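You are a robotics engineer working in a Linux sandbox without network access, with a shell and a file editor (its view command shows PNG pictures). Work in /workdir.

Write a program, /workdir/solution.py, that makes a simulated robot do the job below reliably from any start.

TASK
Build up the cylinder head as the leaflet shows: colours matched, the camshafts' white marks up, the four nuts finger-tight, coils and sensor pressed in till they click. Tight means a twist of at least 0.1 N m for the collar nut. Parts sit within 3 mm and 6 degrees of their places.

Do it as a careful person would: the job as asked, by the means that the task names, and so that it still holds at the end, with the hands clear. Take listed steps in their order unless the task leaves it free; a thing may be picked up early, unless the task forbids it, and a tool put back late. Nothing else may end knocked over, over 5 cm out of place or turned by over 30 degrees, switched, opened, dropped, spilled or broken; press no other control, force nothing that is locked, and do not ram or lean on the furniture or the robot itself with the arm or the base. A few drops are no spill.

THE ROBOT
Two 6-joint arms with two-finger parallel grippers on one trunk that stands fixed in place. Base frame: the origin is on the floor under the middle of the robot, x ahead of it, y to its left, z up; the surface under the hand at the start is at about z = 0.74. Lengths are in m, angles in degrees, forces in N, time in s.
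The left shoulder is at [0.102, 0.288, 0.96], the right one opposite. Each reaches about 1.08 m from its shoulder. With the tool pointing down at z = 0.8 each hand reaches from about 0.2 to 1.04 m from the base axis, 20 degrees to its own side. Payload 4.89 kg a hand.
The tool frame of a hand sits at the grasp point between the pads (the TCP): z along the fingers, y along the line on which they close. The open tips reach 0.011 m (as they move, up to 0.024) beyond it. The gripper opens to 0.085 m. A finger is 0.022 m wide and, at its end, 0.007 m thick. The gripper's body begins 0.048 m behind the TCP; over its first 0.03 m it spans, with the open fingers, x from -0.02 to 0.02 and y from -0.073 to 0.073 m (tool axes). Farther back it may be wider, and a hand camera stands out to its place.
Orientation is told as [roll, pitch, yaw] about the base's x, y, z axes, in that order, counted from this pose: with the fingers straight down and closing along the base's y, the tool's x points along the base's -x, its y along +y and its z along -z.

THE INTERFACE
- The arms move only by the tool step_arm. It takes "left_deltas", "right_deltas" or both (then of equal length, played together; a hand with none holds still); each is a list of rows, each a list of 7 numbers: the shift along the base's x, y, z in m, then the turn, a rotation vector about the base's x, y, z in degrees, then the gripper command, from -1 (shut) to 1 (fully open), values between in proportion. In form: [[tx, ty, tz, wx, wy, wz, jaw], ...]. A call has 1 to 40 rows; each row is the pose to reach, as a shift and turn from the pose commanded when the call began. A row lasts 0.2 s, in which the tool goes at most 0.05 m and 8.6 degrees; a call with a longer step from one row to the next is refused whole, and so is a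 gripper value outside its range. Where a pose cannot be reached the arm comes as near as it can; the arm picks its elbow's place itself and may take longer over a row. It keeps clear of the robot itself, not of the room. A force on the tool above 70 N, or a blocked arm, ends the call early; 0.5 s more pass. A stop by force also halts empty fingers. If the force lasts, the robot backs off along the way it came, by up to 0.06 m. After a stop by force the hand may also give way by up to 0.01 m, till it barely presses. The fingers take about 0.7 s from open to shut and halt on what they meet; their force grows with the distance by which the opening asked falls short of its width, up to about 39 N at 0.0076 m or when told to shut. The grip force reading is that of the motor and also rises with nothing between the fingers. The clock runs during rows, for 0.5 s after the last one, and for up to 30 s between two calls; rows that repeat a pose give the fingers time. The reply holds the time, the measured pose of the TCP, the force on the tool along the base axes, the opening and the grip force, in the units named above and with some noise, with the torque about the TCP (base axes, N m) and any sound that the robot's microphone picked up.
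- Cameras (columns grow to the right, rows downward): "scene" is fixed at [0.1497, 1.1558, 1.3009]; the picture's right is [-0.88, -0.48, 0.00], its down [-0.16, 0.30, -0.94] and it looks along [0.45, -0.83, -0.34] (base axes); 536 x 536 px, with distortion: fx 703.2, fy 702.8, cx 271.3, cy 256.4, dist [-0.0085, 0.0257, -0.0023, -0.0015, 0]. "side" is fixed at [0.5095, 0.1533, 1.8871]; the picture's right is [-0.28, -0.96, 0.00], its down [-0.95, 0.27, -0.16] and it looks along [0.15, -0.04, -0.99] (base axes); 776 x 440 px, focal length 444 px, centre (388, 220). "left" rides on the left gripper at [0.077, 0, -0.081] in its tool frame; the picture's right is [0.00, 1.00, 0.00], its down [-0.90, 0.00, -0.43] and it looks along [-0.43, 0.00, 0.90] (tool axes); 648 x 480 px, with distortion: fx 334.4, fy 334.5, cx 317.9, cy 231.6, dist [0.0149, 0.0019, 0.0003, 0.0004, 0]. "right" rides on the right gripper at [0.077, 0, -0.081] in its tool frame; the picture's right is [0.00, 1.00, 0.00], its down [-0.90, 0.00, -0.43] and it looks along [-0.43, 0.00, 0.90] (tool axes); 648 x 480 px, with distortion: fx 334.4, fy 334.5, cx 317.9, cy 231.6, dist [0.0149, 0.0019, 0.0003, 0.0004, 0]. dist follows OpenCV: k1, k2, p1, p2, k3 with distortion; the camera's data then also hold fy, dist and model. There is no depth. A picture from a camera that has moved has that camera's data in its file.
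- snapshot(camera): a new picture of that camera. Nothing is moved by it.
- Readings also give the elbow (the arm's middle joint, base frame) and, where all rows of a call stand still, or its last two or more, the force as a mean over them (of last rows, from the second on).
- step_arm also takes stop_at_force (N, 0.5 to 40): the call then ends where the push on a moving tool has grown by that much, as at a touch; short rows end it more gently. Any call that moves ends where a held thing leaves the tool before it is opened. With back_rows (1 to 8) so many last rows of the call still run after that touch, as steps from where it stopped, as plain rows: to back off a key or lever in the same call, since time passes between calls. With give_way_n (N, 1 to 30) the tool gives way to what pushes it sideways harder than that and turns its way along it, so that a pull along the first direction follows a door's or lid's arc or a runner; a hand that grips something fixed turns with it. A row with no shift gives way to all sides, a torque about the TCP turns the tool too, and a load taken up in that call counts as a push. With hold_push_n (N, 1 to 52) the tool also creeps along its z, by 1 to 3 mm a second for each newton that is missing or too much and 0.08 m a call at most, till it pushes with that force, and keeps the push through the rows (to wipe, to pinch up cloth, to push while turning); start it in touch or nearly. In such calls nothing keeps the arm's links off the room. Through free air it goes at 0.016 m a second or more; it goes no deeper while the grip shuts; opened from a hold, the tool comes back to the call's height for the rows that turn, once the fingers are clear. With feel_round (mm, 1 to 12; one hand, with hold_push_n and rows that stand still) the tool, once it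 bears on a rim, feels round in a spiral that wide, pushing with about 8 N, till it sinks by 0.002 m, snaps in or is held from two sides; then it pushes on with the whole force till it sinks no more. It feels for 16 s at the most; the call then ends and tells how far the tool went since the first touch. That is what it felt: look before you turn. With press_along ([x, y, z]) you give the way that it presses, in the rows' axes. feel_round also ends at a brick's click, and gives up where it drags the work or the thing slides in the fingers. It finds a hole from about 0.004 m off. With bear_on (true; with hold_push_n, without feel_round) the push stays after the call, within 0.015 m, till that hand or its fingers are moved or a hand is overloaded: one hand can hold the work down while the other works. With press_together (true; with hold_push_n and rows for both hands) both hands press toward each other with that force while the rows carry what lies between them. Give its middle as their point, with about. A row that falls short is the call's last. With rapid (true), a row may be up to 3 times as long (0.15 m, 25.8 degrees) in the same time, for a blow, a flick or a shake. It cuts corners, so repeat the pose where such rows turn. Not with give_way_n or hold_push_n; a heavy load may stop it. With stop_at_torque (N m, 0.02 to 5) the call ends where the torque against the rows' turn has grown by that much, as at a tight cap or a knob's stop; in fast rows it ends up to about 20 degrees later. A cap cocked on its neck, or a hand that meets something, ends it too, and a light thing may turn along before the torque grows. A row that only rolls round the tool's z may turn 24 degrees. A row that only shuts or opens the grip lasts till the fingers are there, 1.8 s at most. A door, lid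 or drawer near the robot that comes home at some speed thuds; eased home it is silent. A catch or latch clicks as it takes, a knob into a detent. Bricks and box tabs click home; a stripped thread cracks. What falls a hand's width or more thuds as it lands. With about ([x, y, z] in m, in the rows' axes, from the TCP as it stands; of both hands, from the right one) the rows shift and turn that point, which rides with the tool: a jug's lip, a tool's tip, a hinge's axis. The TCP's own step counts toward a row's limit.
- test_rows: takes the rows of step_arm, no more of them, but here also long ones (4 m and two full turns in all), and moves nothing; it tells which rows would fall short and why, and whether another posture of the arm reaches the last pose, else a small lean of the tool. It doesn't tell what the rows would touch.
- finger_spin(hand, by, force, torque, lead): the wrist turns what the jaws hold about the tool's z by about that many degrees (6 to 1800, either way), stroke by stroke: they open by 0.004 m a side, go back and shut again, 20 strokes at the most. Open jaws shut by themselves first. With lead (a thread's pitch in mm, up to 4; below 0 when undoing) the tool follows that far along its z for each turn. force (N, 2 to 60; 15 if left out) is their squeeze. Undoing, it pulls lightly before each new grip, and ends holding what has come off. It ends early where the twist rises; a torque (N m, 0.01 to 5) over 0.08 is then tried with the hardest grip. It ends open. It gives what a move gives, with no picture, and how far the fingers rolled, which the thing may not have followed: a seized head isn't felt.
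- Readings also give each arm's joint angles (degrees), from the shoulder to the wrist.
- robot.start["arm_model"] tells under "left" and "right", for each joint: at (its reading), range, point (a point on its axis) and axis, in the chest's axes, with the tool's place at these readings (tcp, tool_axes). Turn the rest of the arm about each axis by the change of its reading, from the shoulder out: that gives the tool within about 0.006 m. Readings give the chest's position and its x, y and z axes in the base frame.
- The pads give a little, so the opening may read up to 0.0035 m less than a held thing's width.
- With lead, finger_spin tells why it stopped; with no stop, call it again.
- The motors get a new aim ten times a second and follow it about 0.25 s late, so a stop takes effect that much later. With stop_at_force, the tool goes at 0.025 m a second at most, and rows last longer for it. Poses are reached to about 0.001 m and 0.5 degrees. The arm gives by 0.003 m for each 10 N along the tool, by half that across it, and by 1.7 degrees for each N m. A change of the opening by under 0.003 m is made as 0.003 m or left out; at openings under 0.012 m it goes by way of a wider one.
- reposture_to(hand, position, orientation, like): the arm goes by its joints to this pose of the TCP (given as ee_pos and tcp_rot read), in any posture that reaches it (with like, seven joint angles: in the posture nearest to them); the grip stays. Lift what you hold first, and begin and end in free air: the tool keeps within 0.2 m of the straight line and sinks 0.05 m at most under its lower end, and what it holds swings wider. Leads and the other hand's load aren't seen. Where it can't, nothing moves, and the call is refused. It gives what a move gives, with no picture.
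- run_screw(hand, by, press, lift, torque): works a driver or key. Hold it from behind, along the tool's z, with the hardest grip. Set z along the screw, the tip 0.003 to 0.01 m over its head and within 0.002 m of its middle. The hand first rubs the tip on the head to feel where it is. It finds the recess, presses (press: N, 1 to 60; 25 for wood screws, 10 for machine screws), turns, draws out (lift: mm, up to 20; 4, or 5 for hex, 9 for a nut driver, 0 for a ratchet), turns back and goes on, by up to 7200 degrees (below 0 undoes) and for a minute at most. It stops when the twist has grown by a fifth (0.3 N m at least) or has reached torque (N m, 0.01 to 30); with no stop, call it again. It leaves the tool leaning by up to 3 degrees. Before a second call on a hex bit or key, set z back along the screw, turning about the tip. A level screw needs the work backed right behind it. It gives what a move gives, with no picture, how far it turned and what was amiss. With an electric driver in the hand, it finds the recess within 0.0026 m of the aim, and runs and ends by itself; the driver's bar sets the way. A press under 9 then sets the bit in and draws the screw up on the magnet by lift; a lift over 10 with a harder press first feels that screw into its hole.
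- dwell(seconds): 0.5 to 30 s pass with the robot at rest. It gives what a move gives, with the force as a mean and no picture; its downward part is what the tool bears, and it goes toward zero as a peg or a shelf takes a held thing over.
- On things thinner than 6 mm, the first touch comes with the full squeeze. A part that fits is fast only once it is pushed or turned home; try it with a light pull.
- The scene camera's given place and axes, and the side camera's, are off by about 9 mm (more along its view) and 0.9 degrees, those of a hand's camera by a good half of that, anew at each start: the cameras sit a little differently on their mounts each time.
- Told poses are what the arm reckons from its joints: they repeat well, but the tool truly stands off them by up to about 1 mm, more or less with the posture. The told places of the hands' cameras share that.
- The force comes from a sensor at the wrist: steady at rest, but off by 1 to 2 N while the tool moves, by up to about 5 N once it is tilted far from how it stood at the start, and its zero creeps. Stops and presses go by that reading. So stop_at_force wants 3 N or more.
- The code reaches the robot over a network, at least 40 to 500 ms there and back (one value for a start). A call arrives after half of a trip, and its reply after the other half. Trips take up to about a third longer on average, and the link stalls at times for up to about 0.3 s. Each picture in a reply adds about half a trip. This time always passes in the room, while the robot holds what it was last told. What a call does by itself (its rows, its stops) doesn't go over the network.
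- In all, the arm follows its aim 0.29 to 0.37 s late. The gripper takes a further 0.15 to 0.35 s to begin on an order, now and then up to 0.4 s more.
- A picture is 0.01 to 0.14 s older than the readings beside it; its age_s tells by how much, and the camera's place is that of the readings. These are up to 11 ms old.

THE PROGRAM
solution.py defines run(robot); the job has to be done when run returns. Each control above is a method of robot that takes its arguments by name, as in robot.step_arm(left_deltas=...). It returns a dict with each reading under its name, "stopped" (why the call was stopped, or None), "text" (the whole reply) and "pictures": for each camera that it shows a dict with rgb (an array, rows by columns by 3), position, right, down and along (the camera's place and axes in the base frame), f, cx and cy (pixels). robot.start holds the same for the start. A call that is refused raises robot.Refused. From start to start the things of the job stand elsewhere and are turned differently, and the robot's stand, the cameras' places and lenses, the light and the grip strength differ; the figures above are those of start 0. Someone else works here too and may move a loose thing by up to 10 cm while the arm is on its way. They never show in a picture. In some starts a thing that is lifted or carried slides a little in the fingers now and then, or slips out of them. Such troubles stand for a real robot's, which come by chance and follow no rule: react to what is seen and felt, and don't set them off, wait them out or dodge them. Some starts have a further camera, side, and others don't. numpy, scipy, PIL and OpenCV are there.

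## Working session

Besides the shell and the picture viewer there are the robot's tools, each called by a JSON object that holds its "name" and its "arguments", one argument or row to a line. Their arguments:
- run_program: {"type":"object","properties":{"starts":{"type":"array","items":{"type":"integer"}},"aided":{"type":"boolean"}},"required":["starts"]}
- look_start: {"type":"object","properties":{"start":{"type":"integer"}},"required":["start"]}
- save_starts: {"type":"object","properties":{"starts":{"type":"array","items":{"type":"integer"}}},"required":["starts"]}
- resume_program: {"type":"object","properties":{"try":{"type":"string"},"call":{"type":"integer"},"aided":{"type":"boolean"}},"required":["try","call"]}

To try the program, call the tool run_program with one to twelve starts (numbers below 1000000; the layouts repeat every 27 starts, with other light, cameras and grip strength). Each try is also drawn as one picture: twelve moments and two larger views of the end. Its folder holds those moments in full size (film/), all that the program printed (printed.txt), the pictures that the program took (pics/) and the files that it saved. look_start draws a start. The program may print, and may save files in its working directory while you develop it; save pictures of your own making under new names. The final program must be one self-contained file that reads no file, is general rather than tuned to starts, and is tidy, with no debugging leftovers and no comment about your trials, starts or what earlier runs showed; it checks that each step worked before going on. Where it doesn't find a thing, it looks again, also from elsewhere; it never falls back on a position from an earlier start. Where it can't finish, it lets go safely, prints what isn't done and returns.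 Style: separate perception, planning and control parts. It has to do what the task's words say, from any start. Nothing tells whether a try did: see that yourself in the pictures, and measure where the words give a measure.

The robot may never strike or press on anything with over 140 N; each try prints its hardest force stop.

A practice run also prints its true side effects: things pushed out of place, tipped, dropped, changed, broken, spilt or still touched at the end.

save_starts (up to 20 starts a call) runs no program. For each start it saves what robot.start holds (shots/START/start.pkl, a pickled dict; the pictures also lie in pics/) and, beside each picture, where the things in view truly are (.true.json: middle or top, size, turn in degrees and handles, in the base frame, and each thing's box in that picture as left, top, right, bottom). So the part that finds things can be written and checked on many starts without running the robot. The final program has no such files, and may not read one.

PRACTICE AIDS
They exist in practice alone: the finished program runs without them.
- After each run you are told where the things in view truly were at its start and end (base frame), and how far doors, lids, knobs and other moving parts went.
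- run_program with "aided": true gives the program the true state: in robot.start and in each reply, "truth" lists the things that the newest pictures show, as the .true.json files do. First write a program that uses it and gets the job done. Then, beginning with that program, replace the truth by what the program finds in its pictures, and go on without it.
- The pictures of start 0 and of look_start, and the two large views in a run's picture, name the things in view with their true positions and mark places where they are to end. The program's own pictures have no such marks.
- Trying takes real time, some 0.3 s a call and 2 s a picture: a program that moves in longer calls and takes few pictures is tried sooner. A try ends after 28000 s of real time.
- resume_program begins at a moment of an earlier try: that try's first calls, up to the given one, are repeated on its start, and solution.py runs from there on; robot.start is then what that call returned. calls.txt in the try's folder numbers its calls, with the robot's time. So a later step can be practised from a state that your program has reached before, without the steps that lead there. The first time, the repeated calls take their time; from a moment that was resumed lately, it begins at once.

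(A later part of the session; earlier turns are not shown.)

```bash
cd /workdir; cat src/53_carrying.py; cat dev/t_low.py
```

```text
def carrying_turns(A, B, long_way):
    """Tool orientations from A's to B's that turn the load about the vertical and tip it no more than needed."""
    tip = swing(A[:3, :3] @ B[2, :3], EZ)
    yaw = heading(B[:3, :3] @ A[:3, :3].T @ tip.T @ EX)
    yaw -= 360.0 * np.sign(yaw) * long_way
    shares = np.linspace(0, 1, int(np.hypot(yaw, np.linalg.norm(turn_vector(tip))) / 10) + 2)
    return turn(EZ, shares * yaw) @ Rotation.from_rotvec(np.outer(shares, turn_vector(tip)), degrees=True).as_matrix() @ A[:3, :3]


def cheapest_path(heights, risks, wrists, first, last, step):
    """The cheapest path between two nodes of a lattice of orientations and places, as indices; or None."""
    nodes = np.arange(heights.size).reshape(heights.shape)
    edges = []
    for turning, x, y in product((0, 1), (-1, 0, 1), (-1, 0, 1)):
        a = nodes[:len(nodes) - turning, 1:-1, 1:-1].ravel()
        b = a + (turning * nodes.shape[1] + x) * nodes.shape[2] + y
        length = step * np.linalg.norm([turning, x, y]) + np.abs(heights.take(a) - heights.take(b)) + 1e-6
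        cost = length * (risks.take(a) + risks.take(b))
        edges.append(np.array([cost, a, b])[:, np.isfinite(cost) & (np.abs(wrists.take(a) - wrists.take(b)) < 60)])
    cost, a, b = np.concatenate(edges, axis=1)
    graph = csr_matrix((cost, (a.astype(int), b.astype(int))), shape=(nodes.size,) * 2)
    _, before = dijkstra(graph, indices=nodes[first], return_predecessors=True)
    path = [nodes[last]]
    while before[path[-1]] >= 0:
        path.append(before[path[-1]])
    return np.unravel_index(path[::-1], nodes.shape) if len(path) > 1 else None


def low_way(arm, A, B, thing, hold, scene, obstacles):
    """A way to carry a part from tool pose A to B close over the bench, so that it can't fall far; or None."""
    step, gap, body = 10 * MM, 10 * MM, arm.body()
    middle = place(inverse(hold), thing.kind.middle)
    shape, load = body.points.reshape(-1, 3) - middle, place(inverse(hold), thing.kind.skin) - middle
    ends = np.array([place(A, middle), place(B, middle)])
    low, high = ends.min(0) - 0.16, ends.max(0) + 0.16
    places = np.stack(np.meshgrid(*(np.arange(low[i], high[i], step) for i in (0, 1)), [0.0], indexing="ij"), -1)[:, :, 0]
    first, last = (tuple(np.round((end - low)[:2] / step).astype(int)) for end in ends)
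    relief = Relief(scene.obstacles(thing), low - 0.15, high + 0.15, step / 2, gap)
    ground = Relief(scene.obstacles(thing), low, high, step / 2).under(places)
    wrist_floor = Relief(scene.obstacles(thing), low - 0.45, high + 0.45, step, Planner.WRIST_RADIUS + gap)
    clutter = 4.0 * (maximum_filter(ground, 3) > scene.level + 3 * MM)
    brink = 1 + np.exp(np.clip(0.09 - scene.to_edge(places), -1, 0.12) / 0.03)
    for long_way in (False, True):
        turns = carrying_turns(A, B, long_way)
        heights = np.array([relief.bearing(places, shape @ R.T) for R in turns]) + MM
        falls = heights + (turns[:, 2] @ load.T).min(1)[:, None, None] - minimum_filter(ground, 3)
        poses = pose(places + heights[..., None] * EZ - (turns @ middle)[:, None, None], turns[:, None, None])
        usable = arm.planner.reaches(poses, 2 * MM, 1.0)
        usable[0][first] = usable[-1][last] = True
        joints, _, links = arm.kinematics.solve(poses)
        pinched = 30.0 * (links[..., 2] < wrist_floor.under(links)).any(-1)
        risks = np.where(usable, 1 + clutter + pinched + brink * np.maximum(falls, 0.0) / 0.015, np.inf)
        path = cheapest_path(heights, risks, joints[..., 5], (0, *first), (-1, *last), step)
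        if path is None:
            continue
        points = uniform_filter1d(places[path[1:]], 3, axis=0, mode="nearest")
        points[[0, -1]] = ends
        points[:, 2] = maximum_filter(heights[path], 3)
        points[[0, -1], 2] = np.maximum(points[[0, -1], 2], ends[:, 2])
        stops = pose(points - turns[path[0]] @ middle, turns[path[0]])
        for _ in range(6):
            way = arm.planner.drawn_in(in_rows(np.concatenate([A[None], stops, B[None]]), 0.016, 7.0), MM)
            if arm.planner.keeps_clear(np.concatenate([A[None], way]), body, obstacles, 0.0):
                return way
            stops = shifted(stops, gap * maximum_filter(arm.planner.clearance(stops, body, obstacles) < 4 * MM, 5)[:, None] * EZ)
    return None


def in_rows(stops, step, turn_step):
    """A way through these poses, the first left out, in even rows of at most this length and turn."""
    sizes = [max(np.divide(apart(a, b), (step, turn_step))) + 1e-6 for a, b in zip(stops, stops[1:])]
    marks = np.r_[0, np.cumsum(sizes)]
    rows = np.interp(np.linspace(0, marks[-1], int(marks[-1]) + 2)[1:], marks, np.arange(len(stops)))
    return np.array([between(stops[i], stops[i + 1], row - i) for row in rows for i in [min(int(row), len(stops) - 2)]])


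exec(open('/workdir/dev/common.py').read())
CASES=[(137,'sensor'),(137,'coil 1'),(139,'sensor'),(141,'coil 2'),(142,'nut 4'),(146,'sensor'),(147,'coil 2'),(151,'coil 1'),(154,'nut 4'),(154,'sensor'),(156,'bridge 2'),(157,'nut 3'),(157,'nut 4'),(158,'bridge 2')]
def one(case):
    n,name=case; o=[]
    sc,arms=state(glob.glob(f'runs/02[01]_start{n}')[0]+f'/state_{name.replace(" ","")}.pkl'); seat={s.name:s for s in SEATS}[name]
    for thing in sc.loose(seat.kind):
        move=plan_move(sc,arms,thing,seat); arm=move.arm; h=HANDLING[seat.kind]
        arm.load=tuple(moved(thing.kind.solids,inverse(move.hold))); arm.opening=arm.asked=move.width
        A=shifted(move.take,0.012*EZ); B=arm.planner.drawn_in(shifted(move.goal@move.hold,(h.entry+h.pauses[0] if move.final else 0.012)*EZ),MM)
        obstacles=surroundings(sc,arms,arm,thing); kc=arm.planner.keeps_clear; notes=[]
        def kc2(poses,body,obs,room):
            r=kc(poses,body,obs,room); P=halved(halved(poses)); c=arm.planner.clearance(P,body,obs,0.02); i=np.argmin(c)
            if not r:
                k=np.argmin([arm.planner.clearance(P[i:i+1],body,[ob],0.02)[0] for ob in obs]); notes.append(f'min {c.min()*1000:.0f} at {i}/{len(P)} body {body.clearance(P,obs,0.02).min()*1000:.0f} obst {k}/{len(obs)}')
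            return r
        arm.planner.keeps_clear=kc2; t=time.time()
        w=low_way(arm,A,B,thing,move.hold,sc,obstacles); arm.planner.keeps_clear=kc
        o.append(f'{n} {name} {move.final} d {np.linalg.norm(A[:2,3]-B[:2,3]):.2f} '+('NONE' if w is None else f'rows {len(w)} top {w[:,2,3].max():.3f}')+f' {time.time()-t:.1f}s {notes[:2]} {len(notes)}')
        arm.load=()
    return '\n'.join(o)
from multiprocessing import Pool
print('\n'.join(Pool(4).map(one,CASES)))
```

```bash
cd /workdir; cat src/56_grasps.py
```

```text
# ======================================================================================
# PLANNING: grasps and moves
# ======================================================================================

def grasp(point, pitch, width, cost, lead=0.0, aside=0.0, frame=np.eye(3)):
    """A way to hold a part: the tool's pose in the part's frame, the part's width there and a cost.

    The pads close along the frame's y, and the fingers point along its -z, turned by pitch about y.
    The fingertips reach lead mm beyond the point, and the point lies aside mm off their middle.
    """
    R = frame @ turn(EY, pitch) @ TOOL_DOWN
    return pose(np.array(point) * MM + R @ [aside * MM, 0, lead * MM - fingertip(width * MM)], R), width * MM, cost


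def upright_grasps(width, lows, pitches):
    """Grasps of a round part from above, with the fingertips' lower corners at these heights and costs."""
    return [grasp((0, 0, low + (11 - abs(aside)) * abs(np.sin(np.radians(pitch)))), pitch, width,
                  cost + (pitch / 22) ** 2, aside=aside)
            for low, cost in lows for pitch in pitches for aside in [np.clip(pitch / 6, -6, 6)]]


class Handling:
    """How a kind of part is held and fitted.

    spins are the turns about its z that leave it as it is, and skews the angles by which the pads may
    meet it askew. stages are poses in which it may be put down on the way to its seat, the nearest to
    that first; from some it tips over. It is looked at in the hand at pauses mm above its entry, enters
    its seat from entry mm above, under a push in N, and is in once it stands less than stand mm above.
    A move that costs more than fair is better made by way of a stage.
    """

    def __init__(self, grasps, spins, stages, entry, stand, fair, skews=(0,), release=6.0, push=6.0, pauses=(8,)):
        holds, widths, costs = zip(*grasps)
        self.holds, self.widths, self.costs = np.array(holds), np.array(widths), np.array(costs)
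        self.spins, self.skews = pose(R=turn(EZ, np.array(spins, float))), np.array(skews, float)
        self.stages, self.entry, self.stand = stages, entry * MM, stand * MM
        self.fair, self.release, self.push, self.pauses = fair, release * MM, push, np.array(pauses) * MM


ALL_ROUND = range(0, 360, 15)
SIDEWAYS = turn(EY, 90)


def tappet_handling(kind, width):
    grasps = upright_grasps(width, [(16.3, 0.0), (8, 0.3)], both_ways([0, 12, 24, 36, 46]))
    grasps += [grasp((0, 0, 17), pitch, width, 2.5, aside=aside) for pitch in both_ways([0, 6]) for aside in (-7, 0, 7)]
    grasps += [grasp((0, 0, 12), pitch, width, 3.0 + 1 / lead, lead) for pitch in both_ways(range(45, 181, 15)) for lead in (1.5, 6)]
    grasps += [grasp((0, 0, 12), 0, 24, 4.0, lead, frame=turn(EX, way)) for way in (-90, 90) for lead in (-4, 4)]
    grasps += [grasp((0, 0, 7.7), 180, width, 3.0)]
    return Handling(grasps, ALL_ROUND, kind.rests, 15, 6, 2.8, both_ways([0, 10, 20]), push=8.0)


def camshaft_handling(kind):
    grasps = [grasp((0, 0, along), pitch, 18.4,
                    min(abs(roll) / 30, 2) ** 2 + abs(roll) / 300 + (pitch / 14) ** 2 + (8 - lead) / 6 + abs(along) / 6, lead,
                    frame=turn(EZ, roll) @ SIDEWAYS @ turn(EZ, flip))
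              for roll in both_ways([0, 5, 10, 16, 24, 34, 46, *range(60, 181, 15)]) for flip in (0, 180)
              for pitch in both_ways([0, 5, 15] if abs(roll) < 65 else [0, 10]) for lead in (7, 4.5)
              for along in both_ways([0, 6] if pitch == 0 and lead == 7 else [0])]
    rolls = sorted(both_ways(range(25, 180, 25)), key=abs)
    stages = kind.rests[:2] + [rest @ pose(R=turn(EZ, roll)) for rest in kind.rests[:2] for roll in rolls]
    return Handling(grasps, [0], stages, 10, 4, 4.0, release=3.5, push=8.0)


def bridge_handling():
    grasps = [grasp((0, along, low + 11 * abs(np.sin(np.radians(pitch)))), pitch, 20,
                    (pitch / 22) ** 2 + abs(along) / 25 + (along / 40) ** 4 + low / 15, frame=turn(EZ, 90))
              for pitch in both_ways([0, 12, 24, 36]) for along in both_ways([0, 22, 45, 60]) for low in (13.2, 8, 4)]
    grasps += [grasp((0, along, 10), pitch, 20, 5 + abs(along) / 25, 3 - abs(pitch) / 15, frame=turn(EY, roll) @ turn(EZ, 90))
               for roll in (0, 90, 180, 270) for pitch in both_ways([0, 20, 40, 50]) for along in both_ways([0, 16, 56])]
    grasps += [grasp((0, along, 10), 0, 20, 7 + abs(along) / 25, -3.5, frame=turn(EY, roll) @ turn(EZ, 90))
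               for roll in (90, 180, 270) for along in both_ways([0, 12])]
    stages = [resting(0), resting(6.4, 50), resting(10, 0), resting(20.5, -40), resting(20, -90)]
    return Handling(grasps, [0, 180], stages, STUD_TOP - WALL_TOP, 5, 3.6, both_ways([0, 8, 16, 24, 32]), release=4.5)


def nut_handling():
    grasps = upright_grasps(14.4, [(5, 0.0)], both_ways([0, 2, 4, 6, 12, 24, 36, 46, 56]))
    grasps += [grasp((0, 0, 9), pitch, 14.4, 6.0, lead, 5 * np.sign(pitch)) for pitch in both_ways([68, 80, 92, 104]) for lead in (1, 4)]
    grasps += [grasp((0, 0, 2), pitch, 17.4, 7.0, lead) for pitch in both_ways(range(90, 181, 15)) for lead in (2, 5)]
    stages = [resting(0), resting(8, 65), resting(11, 55), resting(12, -8), resting(17, -28), resting(14, -90)]
    return Handling(grasps, ALL_ROUND, stages, 9.5, 8.7, 3.0, both_ways([0, 12]), push=4.0)


def stem_handling(kind, width, start, middle, entry, stem, along_stem, pauses):
    """For a part that lies on the bench and goes upright into a hole."""
    grasps = [grasp((0, 0, start), pitch, width, (pitch / 40) ** 2) for pitch in both_ways([0, 15, 30, 37, 45, 52])]
    grasps += [grasp((0, 0, middle), pitch, width, 1.0, 5) for pitch in both_ways([65, 78, 90, 102, 115, 128])]
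    grasps += [grasp((0, 0, z), pitch, stem, 4.0 + 1 / lead, lead)
               for z in along_stem for pitch in both_ways([65, 90, 115, 135]) for lead in (2, 4)]
    return Handling(grasps, ALL_ROUND, [kind.rests[0], kind.rests[2]], entry, 6, 4.8, both_ways([0, 12, 24]), pauses=pauses)


HANDLING = {TAPPETS["blue"]: tappet_handling(TAPPETS["blue"], 28), TAPPETS["red"]: tappet_handling(TAPPETS["red"], 25),
            **{kind: camshaft_handling(kind) for kind in CAMSHAFTS.values()}, BRIDGE: bridge_handling(), NUT: nut_handling(),
            SENSOR: stem_handling(SENSOR, 23.6, 24.5, 29, 20, 14, (6,), (8,)),
            COIL: stem_handling(COIL, 30, 78, 85, 29, 19.5, (12, 28, 45, 62), (52, 8))}
ROLLING_GRASPS = [grasp((0, 0, z), pitch, width, cost + (pitch / 14) ** 2, 5, frame=SIDEWAYS @ turn(EZ, flip))
                  for z, width, cost, pitches in ((0, 18.4, 0.0, [0, 10, 20]), (114, 52, 1.0, [0]))
                  for pitch in both_ways(pitches) for flip in (0, 180)]
DRAGGING_HOLDS = np.array([grasp((0, 0, z), pitch, 18.4, 0.0, 5, frame=turn(EZ, roll) @ SIDEWAYS @ turn(EZ, flip))[0]
                           for z in (-93, 0, 92.6) for pitch in both_ways([0, 15, 30]) for roll in range(0, 360, 12) for flip in (0, 180)])


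class Move:
    """A planned transfer of a part by one arm. It is taken at a tool pose, and then held at hold in its own frame.

    A final move ends in the part's seat.
    """

    def __init__(self, arm, cost, hold, width, take, opening, goal, final):
        self.arm, self.cost, self.hold, self.width = arm, cost, hold, width
        self.take, self.opening, self.goal, self.final = take, opening, goal, final


def drawn_back(poses, height, slanting=18 * MM):
    """Tool poses this much higher. The first stretch lies in the plane of the pads, so that they slide off a part."""
    across, slanting = poses[..., :3, 1], min(height, slanting)
    return shifted(poses, slanting * unit(EZ - across[..., 2:] * across) + (height - slanting) * EZ)


def rate(arm, poses, opening, obstacles, rise, slanting=0.0):
    """The costs of coming down to these tool poses from this much higher; infinite where it can't be done."""
    planner, body = arm.planner, hand_body(round(opening, 3))
    costs = np.full(len(poses), np.inf)
    lean = angle_between(poses[:, :3, 2], -EZ)
    keep = np.flatnonzero((lean < 66) & planner.reaches(poses, 3 * MM) & planner.reaches(shifted(poses, rise * EZ), MM))
    room = np.full(len(poses), 4 * MM)
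    for height in np.unique([0.0, 0.008, 0.018, 0.032, 0.05, max(rise, 0.05)]):
        if len(keep):
            path = planner.drawn_in(drawn_back(poses[keep], height, slanting), 2 * MM)
            room[keep] = np.minimum(room[keep], planner.clearance(path, body, obstacles, 4 * MM))
            keep = keep[room[keep] > -1.2 * MM]
    for height in (0.075, 0.105) if len(keep) else ():
        path = planner.drawn_in(drawn_back(poses[keep], height, slanting), 2 * MM)
        room[keep] = np.minimum(room[keep], np.maximum(planner.clearance(path, body, obstacles, 4 * MM), -2.5 * MM))
    joints, spare, _ = arm.kinematics.solve(poses[keep])
    costs[keep] = (lean[keep] / 50 + (1 - room[keep] / (4 * MM)) / 2 + np.maximum(-room[keep], 0) / MM
                   + np.maximum(0.04 - spare, 0) / 0.06 + np.maximum(6 * MM - spare, 0) / MM + np.maximum(spare - 0.54, 0) / 0.05
                   + np.abs(joints[:, 5]) / 400 + np.maximum(np.abs(joints[:, 5]) - 150, 0) / 40)
    return costs + arm.misgivings(poses, 0.012)


class Choices:
    """The cheapest tool pose for each way to hold a part that lies at T, worked out when first asked for."""

    def __init__(self, arm, kind, T, obstacles, taking, seated=False):
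        self.arm, self.handling, self.T, self.obstacles = arm, HANDLING[kind], T, obstacles
        self.kind, self.taking, self.seated, self.known = kind, taking, seated, {}
        self.own = moved(kind.solids, T)

    def __getitem__(self, style):
        if style not in self.known:
            self.known[style] = self.taken(style) if self.taking else self.left(style)
        return self.known[style]

    def taken(self, style):
        handling, width = self.handling, self.handling.widths[style]
        pads = pose((fingertip(width) - 4 * MM) * EZ)
        skews = pads @ pose(R=turn(EX, handling.skews)) @ inverse(pads)
        poses = self.T @ np.repeat(handling.spins, len(skews), axis=0) @ handling.holds[style] @ np.tile(skews, (len(handling.spins), 1, 1))
        extra = np.tile((handling.skews / 9) ** 2, len(handling.spins))
        options = []
        for gap, cost in ((16 * MM, 0.0), (9 * MM, 0.6), (5 * MM, 2.0)):
            costs = rate(self.arm, poses, width + gap, self.obstacles + self.own, 0.02, 18 * MM) + extra + cost
            open_ones = np.flatnonzero(np.isfinite(costs))
            if len(open_ones):
                costs[open_ones] += np.where(hand_body(round(width, 3)).clearance(poses[open_ones], self.obstacles, MM) < -MM, np.inf, 0.0)
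            best = np.argmin(costs)
            options.append((costs[best], poses[best], width + gap))
            if costs[best] < 1.0 + cost:
                break
        return min(options, key=lambda option: option[0])

    def left(self, style):
        handling, hold = self.handling, self.handling.holds[style]
        poses = self.T @ handling.spins @ hold
        rise = handling.entry + 0.012 if self.seated else 0.02
        costs = rate(self.arm, poses, handling.widths[style] + handling.release, self.obstacles, rise)
        costs += self.seated * (angle_between(poses[:, :3, 2], -EZ) / 50) ** 2
        if self.seated and self.kind is NUT:
            lean = angle_between(hold[:3, 2], -EZ)
            costs += np.abs(self.arm.kinematics.solve(poses)[0][:, 5]) / 100 + (lean / 4 if lean < 7 else np.inf)
        best = np.argmin(costs)
        return costs[best], self.T @ handling.spins[best]


def cheapest_move(picks, drops, limit=np.inf):
    """The cheapest transfer between two sets of choices of one arm, or None."""
    handling, best = picks.handling, None
    for style in np.argsort(handling.costs, kind="stable"):
        cost = handling.costs[style]
        if cost >= limit:
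            break
        if cost + picks.known.get(style, [0])[0] < limit and cost + drops[style][0] < limit \
                and cost + drops[style][0] + picks[style][0] < limit:
            limit = cost + drops[style][0] + picks[style][0]
            _, take, opening = picks[style]
            best = Move(picks.arm, limit, handling.holds[style], handling.widths[style], take, opening, drops[style][1], drops.seated)
    return best


def surroundings(scene, arms, arm, *without):
    """What an arm has to keep clear of while the other one is parked."""
    return scene.obstacles(*without) + [solid for other in arms if other is not arm for solid in other.solids(other.parking)]


def plan_reach(scene, arms, thing, poses, opening, extra=0.0):
    """The arm and the one of these tool poses at a part in the head that suit best; or None."""
    options = [(rate(arm, poses, opening, surroundings(scene, arms, arm, thing), 0.02) + extra + 0.3 * i, arm)
               for i, arm in enumerate(arms)]
    costs, arm = min(options, key=lambda option: option[0].min())
    return (arm, poses[np.argmin(costs)]) if np.isfinite(costs.min()) else None


def plan_press(scene, arms, thing):
    """The arm and its tool pose with the shut fingertips on top of a part that sits home; or None."""
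    top = place(scene.head @ thing.seat.pose, thing.kind.skin[:, 2].max() * EZ)
    turns = orientations((0, 6, 12), 15)
    poses = pose(top - fingertip(0.0) * turns[:, :, 2], turns)
    return plan_reach(scene, arms, thing, poses, 0.0, angle_between(turns[:, :, 2], -EZ) / 4)


def plan_spin(scene, arms, thing):
    """The arm and its tool pose with the open fingers round a nut that stands on its stud; or None."""
    handling = HANDLING[NUT]
    holds = (handling.spins[:, None] @ handling.holds[handling.costs < 0.1]).reshape(-1, 4, 4)
    poses = pose(place(scene.head, thing.seat.pose[:3, 3]) * [1, 1, 0] + thing.pose[2, 3] * EZ) @ holds
    return plan_reach(scene, arms, thing, poses, 0.024, angle_between(poses[:, :3, 2], -EZ) / 4)


def plan_roll(scene, arms, thing):
    """The arm, its opening and its tool poses in a stroke that rolls a seated camshaft towards marks up; or None."""
    roll = signed_angle(thing.pose[:3, 0], EZ, thing.pose[:3, 2])
    leans, best, least = np.arange(-45.0, 46.0, 3.0), None, np.inf
    for limit, arm, (hold, width, cost) in product((40, 20, 10), arms, ROLLING_GRASPS):
        stroke = np.linspace(0, np.clip(roll, -limit, limit), int(min(abs(roll), limit) / 4) + 2)
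        poses = thing.pose @ pose(R=turn(EZ, roll + np.add.outer(leans, stroke).ravel())) @ hold
        cost += abs(roll / stroke[-1]) + 0.3 * arms.index(arm)
        if cost < least:
            costs = rate(arm, poses, width + 5 * MM, surroundings(scene, arms, arm, thing), 0.02, 18 * MM)
            costs = cost + costs.reshape(len(leans), -1).max(1)
            if costs.min() < least:
                best, least = (arm, width + 5 * MM, np.split(poses, len(leans))[np.argmin(costs)]), costs.min()
    return best


def easily_taken(scene, arms, thing, T):
    """Whether a hand would have ample room to take a part that lay at T."""
    handling = HANDLING[thing.kind]
    for arm, width in product(arms, np.unique(handling.widths)):
        poses = (T @ handling.spins[::2, None] @ handling.holds[handling.widths == width]).reshape(-1, 4, 4)
        obstacles = surroundings(scene, arms, arm, thing) + moved(thing.kind.solids, T)
        if rate(arm, poses, width + 16 * MM, obstacles, 0.02, 18 * MM).min() < 1.8:
            return True
    return False


def sliding_ways(scene, thing):
    """The level shifts by which a part can slide, with their costs. The more room it has at the end, the better."""
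    skin, solids = place(thing.pose, thing.kind.skin), scene.solids(thing)
    lengths, ways = np.arange(0.0, 0.25, 0.01), []
    for way in turn(EZ, heading(thing.pose[:3, :3] @ thing.kind.axis) + np.arange(0, 360, 15)) @ EX:
        tracks = skin + lengths[:, None, None] * way
        room = np.min([solid.distance(tracks).min(1) for solid in solids], axis=0)
        inside = scene.to_edge(tracks).min(1)
        free = np.logical_and.accumulate((room > min(room[0], 0.0) - 3 * MM) & (inside > min(inside[0] - 2 * MM, 0.04)))
        costs = lengths / 0.05 + np.maximum(0.025 - room, 0.0) / 0.006
        ways += [(costs[i], lengths[i] * way) for i in np.flatnonzero(free)[2::2]]
    return sorted(ways, key=lambda option: option[0])


def pushing_poses(thing, way):
    """Tool poses with the shut fingertips behind a part that is to go this way, and their costs."""
    skin, turns = place(thing.pose, thing.kind.skin) - thing.middle, orientations((0, 15, 30, 45), 30)
    aside = np.cross(EZ, way)
    rear = skin[np.abs(skin @ aside) < 9 * MM]
    rear = rear[rear @ way < np.min(rear @ way) + 8 * MM]
    heights = np.linspace(rear[:, 2].min() + 3 * MM, rear[:, 2].max() - 4 * MM, 3)
    tips = thing.middle + (grid([np.min(rear @ way) / MM - 15], [-7, 0, 7], heights / MM) * MM) @ np.array([way, aside, EZ])
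    poses = pose(tips[:, None] - fingertip(0.0) * turns[:, :, 2], turns).reshape(-1, 4, 4)
    return poses, np.repeat(np.abs((tips - thing.middle) @ aside) / 0.01 + (tips[:, 2] - tips[:, 2].min()) / 0.01, len(turns))


def plan_stroke(scene, arms, thing, shift):
    """The arm, its opening, its first tool pose and its shift that slide a part so far; or None.

    A camshaft is dragged by a grip if it can be, and all else is pushed with the shut fingers.
    """
    means = [(0.0, *pushing_poses(thing, unit(shift)), shift + 8 * MM * unit(shift))]
    if thing.kind in CAMSHAFTS.values():
        means.insert(0, (28 * MM, thing.pose @ DRAGGING_HOLDS, 0.0, shift))
    for (opening, poses, extra, stroke), arm in product(means, arms):
        obstacles = surroundings(scene, arms, arm, thing)
        costs = extra + rate(arm, poses, opening, obstacles + thing.solids, 0.02, 18 * MM)
        for i in np.argsort(costs)[:min(30, np.isfinite(costs).sum())]:
            way = shifted(np.tile(poses[i], (12, 1, 1)), np.linspace(0, 1, 12)[:, None] * stroke)
            if np.isfinite(rate(arm, way, opening, obstacles, 0.02, 18 * MM)).all():
                return arm, opening, poses[i], stroke
    return None


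def plan_shove(scene, arms, thing):
    """The stroke that slides a part to where it can be taken, or else to where it has most room; or None."""
    ways, cramped = [shift for _, shift in sliding_ways(scene, thing)], []
    for shift in ways:
        if len(cramped) < 40 and all(np.linalg.norm(shift - other) > 0.015 for other in cramped):
            plan = easily_taken(scene, arms, thing, shifted(thing.pose, shift)) and plan_stroke(scene, arms, thing, shift)
            if plan:
                return plan
            cramped.append(shift)
    return next(filter(None, (plan_stroke(scene, arms, thing, shift) for shift in cramped)), None)


def plan_move(scene, arms, thing, seat):
    """The move that brings a part to its seat, or else to a place from which it gets there better; or None."""
    kind, handling = thing.kind, HANDLING[thing.kind]

    def choices(T, taking, seated=False):
        return {arm: Choices(arm, kind, T, surroundings(scene, arms, arm, thing), taking, seated) for arm in arms}

    def cheapest(sources, targets, limit):
        best = None
        for arm in arms:
            best = cheapest_move(sources[arm], targets[arm], best.cost - 0.3 if best else limit) or best
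        return best

    picks, seats = choices(thing.pose, True), choices(scene.head @ seat.pose, False, True)
    direct = cheapest(picks, seats, np.inf)
    if direct and (direct.cost < handling.fair or thing.seat):
        return direct
    if not any(np.isfinite(picks[arm][style][0]) for style in range(len(handling.holds)) for arm in arms):
        return None
    best, total = None, direct.cost - 1.0 if direct else np.inf
    ready = sum(stage[2, :3] @ handling.stages[0][2, :3] > 0.99 for stage in handling.stages)
    for T in (T for stage in handling.stages[:ready] for T in stopovers(scene, arms, thing, stage)):
        first = cheapest(picks, choices(T, False), np.inf)
        second = first and cheapest(choices(T, True), seats, total)
        if second and second.cost + first.cost / 5 < total:
            best, total = first, second.cost + first.cost / 5
            if second.cost < handling.fair - 1.0:
                break
    if best or direct:
        return best or direct
    for stage in handling.stages[ready:]:
        for T in stopovers(scene, arms, thing, stage, 2):
            first = cheapest(picks, choices(T, False), np.inf)
            if first:
                return first
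    return None


def plan_put_down(scene, arms, arm, thing, hold, width):
    """A pose on the bench in which the arm can leave the part as it holds it; or None."""
    handling, obstacles = HANDLING[thing.kind], surroundings(scene, arms, arm, thing)
    for stage in handling.stages:
        for T in stopovers(scene, [arm], thing, stage):
            poses = T @ handling.spins
            costs = rate(arm, poses @ hold, width + handling.release, obstacles, 0.02)
            if np.isfinite(costs.min()):
                return poses[np.argmin(costs)]
    return None


def stopovers(scene, arms, thing, rest, count=5):
    """Poses in which a part may be put down in this rest, the handiest first. A level camshaft goes into the cradle."""
    if thing.kind in CAMSHAFTS.values() and abs(rest[2, 2]) < 0.01:
        return cradle_places(scene, thing, rest)
    return bench_places(scene, arms, thing, rest, count)


def cradle_places(scene, thing, rest):
    for cradle, y, yaw in product(scene.loose(CRADLE), ROW_Y.values(), (0, 180)):
        T = cradle.pose @ pose(y * MM * EY, turn(EZ, yaw)) @ rest
        if min(solid.distance(place(T, thing.kind.skin)).min() for solid in scene.solids(thing, cradle)) > 5 * MM:
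            yield T


def bench_places(scene, arms, thing, rest, count):
    kind, spots = thing.kind, scene.free_spots(0.035)
    if not len(spots):
        return
    reach = np.array([np.linalg.norm((spots - arm.kinematics.shoulder)[:, :2], axis=1) for arm in arms])
    solids = scene.solids(thing)
    room = np.min([solid.distance(spots + 0.01 * EZ) for solid in solids], axis=0)
    carried = sum(np.linalg.norm(spots - point, axis=1) for point in (thing.middle, scene.head[:3, 3]))
    costs = (np.abs(reach.max(0) - 0.6) / 0.15 + carried / 0.4
             - np.minimum(room, 0.09) / 0.03 - np.minimum(scene.to_edge(spots), 0.1) / 0.04)
    for _ in range(count):
        spot = spots[np.argmin(costs)]
        costs[np.linalg.norm(spots - spot, axis=1) < 0.08] += 10
        for yaw in [0] if abs(rest[2, 2]) > 0.999 and kind is not BRIDGE else range(0, 360, 45):
            T = pose(spot, turn(EZ, yaw)) @ pose(-place(rest, kind.middle) * [1, 1, 0]) @ rest
            points = place(T, kind.skin)
            if min(solid.distance(points).min() for solid in solids) > 0.015 and scene.to_edge(points).min() > 0.02:
                yield T
```

```bash
cd /workdir; cat src/80_job.py
```

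```text
# ======================================================================================
# CONTROL: taking, carrying and placing parts
# ======================================================================================

class Handler(Lookout):
    """Takes parts and puts them down. held is the part in the hand, and hold the tool's pose in that part's frame."""

    def __init__(self, robot):
        super().__init__(robot)
        self.held, self.hold, self.width = None, None, None

    def inspect(self, thing, move=None):
        """Looks at a part from close by, to take its pose anew and to see that its neighbours are still there."""
        wishes = dict(arms=[move.arm], wrist=move.arm.kinematics.solve(move.take)[0][5]) if move else {}
        plain = thing.kind.sway < 1 and thing.kind.lies_as_usual(thing.pose)
        views = self.look_round(thing.middle, close_range(thing.kind), (10,) if plain else (10, 35), **wishes)
        if views and not self.scene.track(thing, views):
            self.lose(thing)
        log('inspected', thing.kind.name, thing.middle * 1000, thing.pose[2, :3])  #dev
        for other in self.scene.forget_gone(views):
            self.lose(other)
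        for cradle in self.scene.loose(CRADLE):
            self.scene.refresh(cradle, views)
        if views and any(map(self.scene.missing, PARTS)):
            self.scene.search(views)
        return views

    def lose(self, thing, why="was not where it had been", weight=1):
        """Looks for a thing anew whose place is in doubt, and breaks off the present move."""
        if thing in self.scene.things:
            self.scene.things.remove(thing)
        if thing.kind in PARTS:
            self.look_for(thing.kind, thing.middle)
        else:
            self.scene.search(self.look_round(thing.middle, (0.4, 0.44, 0.36), (8, 28)))
        raise Trouble(f"a {thing.kind.name} {why}", weight)

    def approach(self, thing, move, views):
        """Brings the open fingers over a part and adds a last look at it to the views. Tells whether the move still fits."""
        arm, before = move.arm, thing.pose
        top = place(thing.pose, thing.kind.skin)
        top = top[np.linalg.norm((top - move.take[:3, 3])[:, :2], axis=1) < 0.07, 2].max(initial=0.0)
        rise = max(top + 0.022 - place(move.take, fingertip(move.width) * EZ)[2], 0.025)
        self.travel(arm, arm.planner.drawn_in(drawn_back(move.take, rise), 4 * MM), opening=move.opening)
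        views.append(arm.look())
        if views[-1].shows(thing.middle[None], self.scene.solids(thing))[0] and not self.scene.track(thing, views[-1:]):
            self.lose(thing)
        if not self.scene.track(thing, views):
            del views[:-1]
            return False
        log('last look', (thing.pose[:3, 3] - before[:3, 3]) * 1000)  #dev
        if apart(before, thing.pose)[0] > 2.5 * MM:
            log('MOVED')  #dev
            return False
        if apart(before, thing.pose)[1] > 6:
            thing.pose = shifted(before, thing.pose[:3, 3] - before[:3, 3])
        move.take = thing.pose @ inverse(before) @ move.take
        return True

    def take_hold(self, thing, move):
        """Brings the open fingers round a part and shuts them."""
        arm, take = move.arm, move.take
        met = arm.close_in(take, 18 * MM)
        if not met:
            arm.grip(0.0)
        if met or not -4 * MM < arm.opening - move.width < 3 * MM:
            log('MISSED', met, arm.opening, move.width)  #dev
            arm.barred.append(take)
            arm.grip(max(move.opening, arm.opening + 3 * MM))
            arm.withdraw()
            self.lose(thing)
        self.held, self.hold, self.width = thing, move.hold, arm.opening
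        arm.load = tuple(moved(thing.kind.solids, inverse(self.hold)))

    def lift_off(self):
        """Lifts the part just taken, but leaves it where it is if it sticks."""
        arm, thing = self.active, self.held
        start = arm.aim
        stuck = arm.rise(0.012, 0.004, stop_at_force=30)
        self.check_grip()
        if stuck:
            arm.slide(start, 0.004, stop_at_force=10)
            arm.barred.append(start)
            self.let_go()
            raise Trouble(f"a {thing.kind.name} sticks", 3)

    def check_grip(self):
        """Makes sure that the part is still in the fingers; else looks for it."""
        arm, thing = self.active, self.held
        thing.pose = arm.pose @ inverse(self.hold)
        if arm.opening < 6 * MM:
            log('DROPPED', thing.kind.name, thing.middle * 1000)  #dev
            self.held, arm.load = None, ()
            arm.rise(0.05)
            self.lose(thing)

    def let_go(self):
        arm, thing = self.active, self.held
        thing.pose = arm.pose @ inverse(self.hold)
        arm.grip(max(self.width, min(arm.opening, self.width + 2 * MM)) + HANDLING[thing.kind].release)
        self.held, arm.load = None, ()
        arm.withdraw()

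    def carry(self, target):
        arm = self.active
        way = low_way(arm, arm.aim, target, self.held, self.hold, self.scene, self.obstacles(arm, self.held))
        if way is None: log('ODD: no low way')  #dev
        try:
            self.travel(arm, target, self.held, way=way)
        finally:
            self.check_grip()

    def hover(self, goal, rise):
        """Carries the held part to this height above its goal and takes a new measure of how it is held."""
        arm = self.active
        for _ in range(3):
            self.carry(arm.planner.drawn_in(shifted(goal @ self.hold, rise * EZ), MM))
            view = arm.look()
            before, hold = self.hold, held_pose(self.held.kind, self.hold, view)
            if hold is not None:
                self.hold = hold
                arm.load = tuple(moved(self.held.kind.solids, inverse(hold)))
            if np.less(apart(before, self.hold), (5 * MM, 6)).all():
                break
        return view

    def put_down(self, goal):
        arm, thing = self.active, self.held
        self.hover(goal, 0.02 if thing.kind in CAMSHAFTS.values() else 0.012)
        arm.slide(shifted(goal @ self.hold, 0.005 * EZ))
        arm.feel_down(0.014, 3.5, 1.2 * MM)
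        self.check_grip()
        self.let_go()
        if not thing.kind.stays(goal):
            self.lose(thing)

    def shove(self, thing):
        """Slides a part that can't be taken where it lies to where it has more room."""
        plan = plan_shove(self.scene, self.arms, thing)
        if plan is None:
            self.lose(thing, "can't be taken", 4)
        arm, opening, start, shift = plan
        log('SHOVE', thing.kind.name, thing.middle * 1000, shift * 1000, arm.side, opening, round(angle_between(start[:3, 2], -EZ)))  #dev
        self.travel(arm, arm.planner.drawn_in(drawn_back(start, 0.035), 2 * MM), opening=opening)
        arm.barred.append(start)
        if not arm.close_in(start, 18 * MM):
            arm.grip(0.0)
            arm.slide(shifted(start, shift), 0.005, stop_at_force=12)
            thing.pose = shifted(thing.pose, (arm.pose[:3, 3] - start[:3, 3]) * [1, 1, 0])
            arm.follow(shifted(arm.aim, -(0 if opening else 4 * MM) * unit(shift))[None], opening)
        arm.withdraw()
        self.lose(thing)

    def free_hand(self):
        """After a mishap, puts a part that is still held down on the bench."""
        if self.held:
            self.active.grip(0.0)
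            self.check_grip()
            goal = plan_put_down(self.scene, self.arms, self.active, self.held, self.hold, self.width)
            if goal is None:
                self.active.feel_down(0.2, 3.5, 4 * MM)
                self.let_go()
            else:
                self.put_down(goal)


# ======================================================================================
# CONTROL: the assembly
# ======================================================================================

NUT_TWIST = 0.25
PRESS_FORCES = (18, 28, 38, 50)
ROLL_LIMIT = 3.0
PATIENCE = 24
# A fit or a plan that is left with nothing to go on fails in one of the latter ways.
MISHAPS = (Trouble, ValueError, IndexError)


class Job(Handler):
    def handiest_arms(self):
        return sorted(self.arms, key=lambda arm: arm is not self.active)

    def next_part(self, seat):
        """The loose part of the seat's kind that is best taken next, with its move if there is one."""
        if not self.scene.loose(seat.kind):
            self.look_for(seat.kind, self.scene.head[:3, 3])
            raise Trouble(f"a {seat.kind.name} had to be looked for")
        plans = []
        for thing in sorted(self.scene.loose(seat.kind), key=lambda thing: np.linalg.norm(thing.middle - self.scene.head[:3, 3])):
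            move = plan_move(self.scene, self.arms, thing, seat)
            if (move and move.final) or thing.middle[2] > self.scene.head[2, 3]:
                return thing, move
            plans.append((thing, move))
        return min(plans, key=lambda plan: plan[1] is None)

    def bring(self, seat):
        """Moves a part to the seat, or one step nearer to that."""
        thing, move = self.next_part(seat)
        if thing.kind in CAMSHAFTS.values() and move and not move.final:
            for cradle in self.scene.loose(CRADLE):
                self.inspect(cradle)
        views = self.inspect(thing, move)
        for _ in range(3):
            move = plan_move(self.scene, self.arms, thing, seat)
            if move is None:
                return self.shove(thing)
            log('==', seat.name, move.arm.side, 'cost', round(move.cost, 1), 'final', move.final, 'lean', round(angle_between(move.take[:3, 2], -EZ)), round(angle_between((move.goal @ move.hold)[:3, 2], -EZ)), 'to', move.goal[2, :3])  #dev
            if self.approach(thing, move, views):
                break
        else:
            self.lose(thing)
        self.take_hold(thing, move)
        self.lift_off()
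        if move.final:
            self.insert(seat, move.goal)
        else:
            self.put_down(move.goal)

    def lower_into(self, seat, goal):
        """Lowers the held part into its seat as far as it goes without force."""
        arm, handling = self.active, HANDLING[seat.kind]
        for pause in handling.pauses[:-1]:
            self.hover(goal, handling.entry + pause)
        for _ in range(3):
            view = self.hover(goal, handling.entry + handling.pauses[-1])
            head = self.scene.head_in(view, solids_of(self.scene.things))
            log('head seen off by', (head[:3, 3] - self.scene.head[:3, 3]) * 1000)  #dev
            home = shifted(goal, place(head, seat.pose[:3, 3]) - goal[:3, 3]) @ self.hold
            arm.settle(shifted(home, (handling.entry + 0.003) * EZ))
            self.check_grip()
            arm.feel_down(handling.entry + 0.007, handling.push, 2 * MM)
            self.check_grip()
            log('lowered', (arm.pose[:3, 3] - home[:3, 3]) * 1000, arm.force)  #dev
            if arm.pose[2, 3] - home[2, 3] < handling.stand:
                return
            caught = "sank" in str(arm.press(10, feel_round=2.5))
            self.check_grip()
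            log('FELT ROUND', (arm.pose[:3, 3] - home[:3, 3]) * 1000, arm.force, caught)  #dev
            if arm.pose[2, 3] - home[2, 3] < handling.stand + caught * MM:
                return
            arm.rise(handling.entry + 0.012 - (arm.pose[2, 3] - home[2, 3]))
        arm.barred.append(home)
        raise Trouble(f"the {seat.name} does not go in")

    def insert(self, seat, goal):
        arm, thing = self.active, self.held
        arm.clicked = False
        self.lower_into(seat, goal)
        thing.seat = seat
        if seat.kind is NUT:
            self.held, arm.load = None, ()
            return self.screw_down(thing)
        self.let_go()
        thing.pose, thing.finished = shifted(goal, seat.proud * EZ), False
        self.confirm(thing, [arm.look()])

    def confirm(self, thing, views):
        """Makes sure that a part sits in its seat, with a closer look if these views leave doubt."""
        if not (views and self.scene.sits(thing, views)):
            views = self.look_round(thing.middle, close_range(thing.kind), (12, 32))
            if views and not self.scene.sits(thing, views):
                self.lose(thing)
        if thing.kind in CAMSHAFTS.values():
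            log('roll', angle_between(thing.pose[:3, 0], EZ))  #dev
            thing.finished = angle_between(thing.pose[:3, 0], EZ) < ROLL_LIMIT
        elif not thing.seat.proud:
            thing.finished = True

    def finish(self, thing):
        """Does what is left to do on a part that sits in its seat."""
        if thing.kind is NUT:
            self.reach_for(thing, plan_spin(self.scene, self.handiest_arms(), thing), 0.024, 0.02)
            self.active.feel_down(0.02, 4, 3 * MM)
            self.screw_down(thing)
        elif thing.kind in (SENSOR, COIL):
            self.press_home(thing)
        else:
            self.confirm(thing, self.look_round(thing.middle, close_range(thing.kind), (10, 30)))
            if not thing.finished:
                self.true_up(thing)

    def reach_for(self, thing, plan, opening, rise):
        """Goes to this height above a planned tool pose at a part in the head, and gives that pose."""
        if plan is None:
            raise Trouble(f"the {thing.seat.name} can't be reached")
        arm, T = plan
        self.travel(arm, shifted(T, rise * EZ), opening=opening)
        arm.settle(shifted(T, rise * EZ))
        return T

    def true_up(self, thing):
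        """Rolls a camshaft in its saddles by one stroke towards marks up."""
        plan = plan_roll(self.scene, self.handiest_arms(), thing)
        if plan is None:
            raise Trouble(f"the {thing.kind.name} can't be rolled in place", 5)
        arm, opening, stroke = plan
        log('TRUE UP', angle_between(thing.pose[:3, 0], EZ), 'stroke', round(apart(stroke[0], stroke[-1])[1], 1), 'opening', opening, 'leans', angle_between(stroke[[0, -1], :3, 2], -EZ))  #dev
        self.travel(arm, arm.planner.drawn_in(drawn_back(stroke[0], 0.04), 2 * MM), opening=opening)
        arm.settle(drawn_back(stroke[0], 0.018))
        if arm.close_in(stroke[0], 15 * MM):
            arm.barred.append(stroke[0])
        else:
            arm.grip(0.0)
            arm.follow(stroke[1:] @ inverse(stroke[0]) @ arm.aim, hold=1, stop_at_force=20)
            arm.grip(opening)
        arm.withdraw()

    def screw_down(self, thing):
        """Spins the nut between the fingers down its stud till it is tight."""
        arm, rolled, tight = self.active, 0.0, False
        home = self.scene.head @ thing.seat.pose
        turns = max(thing.pose[2, 3] - home[2, 3], 0.0) / THREAD_PITCH
        while rolled < 3200 and not tight:
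            angle, stopped = arm.spin(1200, torque=NUT_TWIST)
            rolled, tight = rolled + max(angle, 150), "twist" in str(stopped)
        log('spun', rolled, stopped, round(turns * 360))  #dev
        arm.grip(0.021)
        arm.rise(0.045)
        thing.pose, thing.finished = home, tight and rolled > 360 * (turns - 1.5)
        if not thing.finished:
            self.lose(thing)

    def press_home(self, thing):
        """Presses on top of a part with the shut fingers till it clicks."""
        home = self.reach_for(thing, plan_press(self.scene, self.handiest_arms(), thing), 0.0, 0.012)
        arm = self.active
        arm.feel_down(0.017, 4, 2 * MM)
        log('touched', (arm.pose[:3, 3] - home[:3, 3]) * 1000)  #dev
        if arm.pose[2, 3] > home[2, 3] - 3 * MM:
            for force in PRESS_FORCES:
                arm.press(force)
                if arm.clicked:
                    break
            log('pressed', force, arm.clicked, (arm.pose[:3, 3] - home[:3, 3]) * 1000)  #dev
        depth = home[2, 3] - arm.pose[2, 3]
        arm.rise(0.05)
        thing.finished, arm.clicked = -0.8 * MM < depth < 3 * MM or arm.clicked, False
        if not thing.finished:
            self.lose(thing)
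        thing.pose = self.scene.head @ thing.seat.pose

    def fill(self, seat):
        patience, last = PATIENCE, None
        while patience > 0 and not self.is_done(seat):
            try:
                self.free_hand()
                thing = self.scene.part_in(seat)
                if thing is None:
                    self.bring(seat)
                else:
                    self.finish(thing)
                patience -= 1
            except MISHAPS as trouble:
                isinstance(trouble, Trouble) or log('ODD ' + _tb.format_exc())  #dev
                patience, last = patience - getattr(trouble, "weight", 3), trouble
        if not self.is_done(seat):
            raise Trouble(f"the {seat.name} could not be fitted: {last}")

    def is_done(self, seat):
        thing = self.scene and self.scene.part_in(seat)
        return bool(thing and thing.finished)

    def look_over(self, seats):
        """Checks the parts in these seats from above."""
        views = self.look_round(self.scene.head[:3, 3] + 0.02 * EZ, (0.25, 0.29, 0.33), (8, 28))
        for thing in filter(None, map(self.scene.part_in, seats)):
            self.confirm(thing, views)

    def build(self):
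        for number, stage in enumerate(STAGES):
            shafts = [seat for earlier in STAGES[:number] for seat in earlier if seat.kind in CAMSHAFTS.values()]
            for _ in range(3):
                for seat in shafts + stage:
                    self.fill(seat)
                with suppress(*MISHAPS):
                    self.look_over(shafts + stage)
                if all(map(self.is_done, shafts + stage)):
                    break

    def stand_clear(self):
        """Puts down what is still held and takes the hands away."""
        for _ in range(3):
            with suppress(*MISHAPS):
                self.free_hand()
                return self.active and self.park(self.active)


def run(robot):
    job = Job(robot)
    try:
        job.survey()
        job.build()
    except Exception as trouble:
        log(_tb.format_exc())  #dev
        print(f"Stopped: {trouble}.")
    job.stand_clear()
    left = [seat.name for seat in SEATS if not job.is_done(seat)]
    print("Not done: " + ", ".join(left) if left else "The cylinder head is built up.")
```

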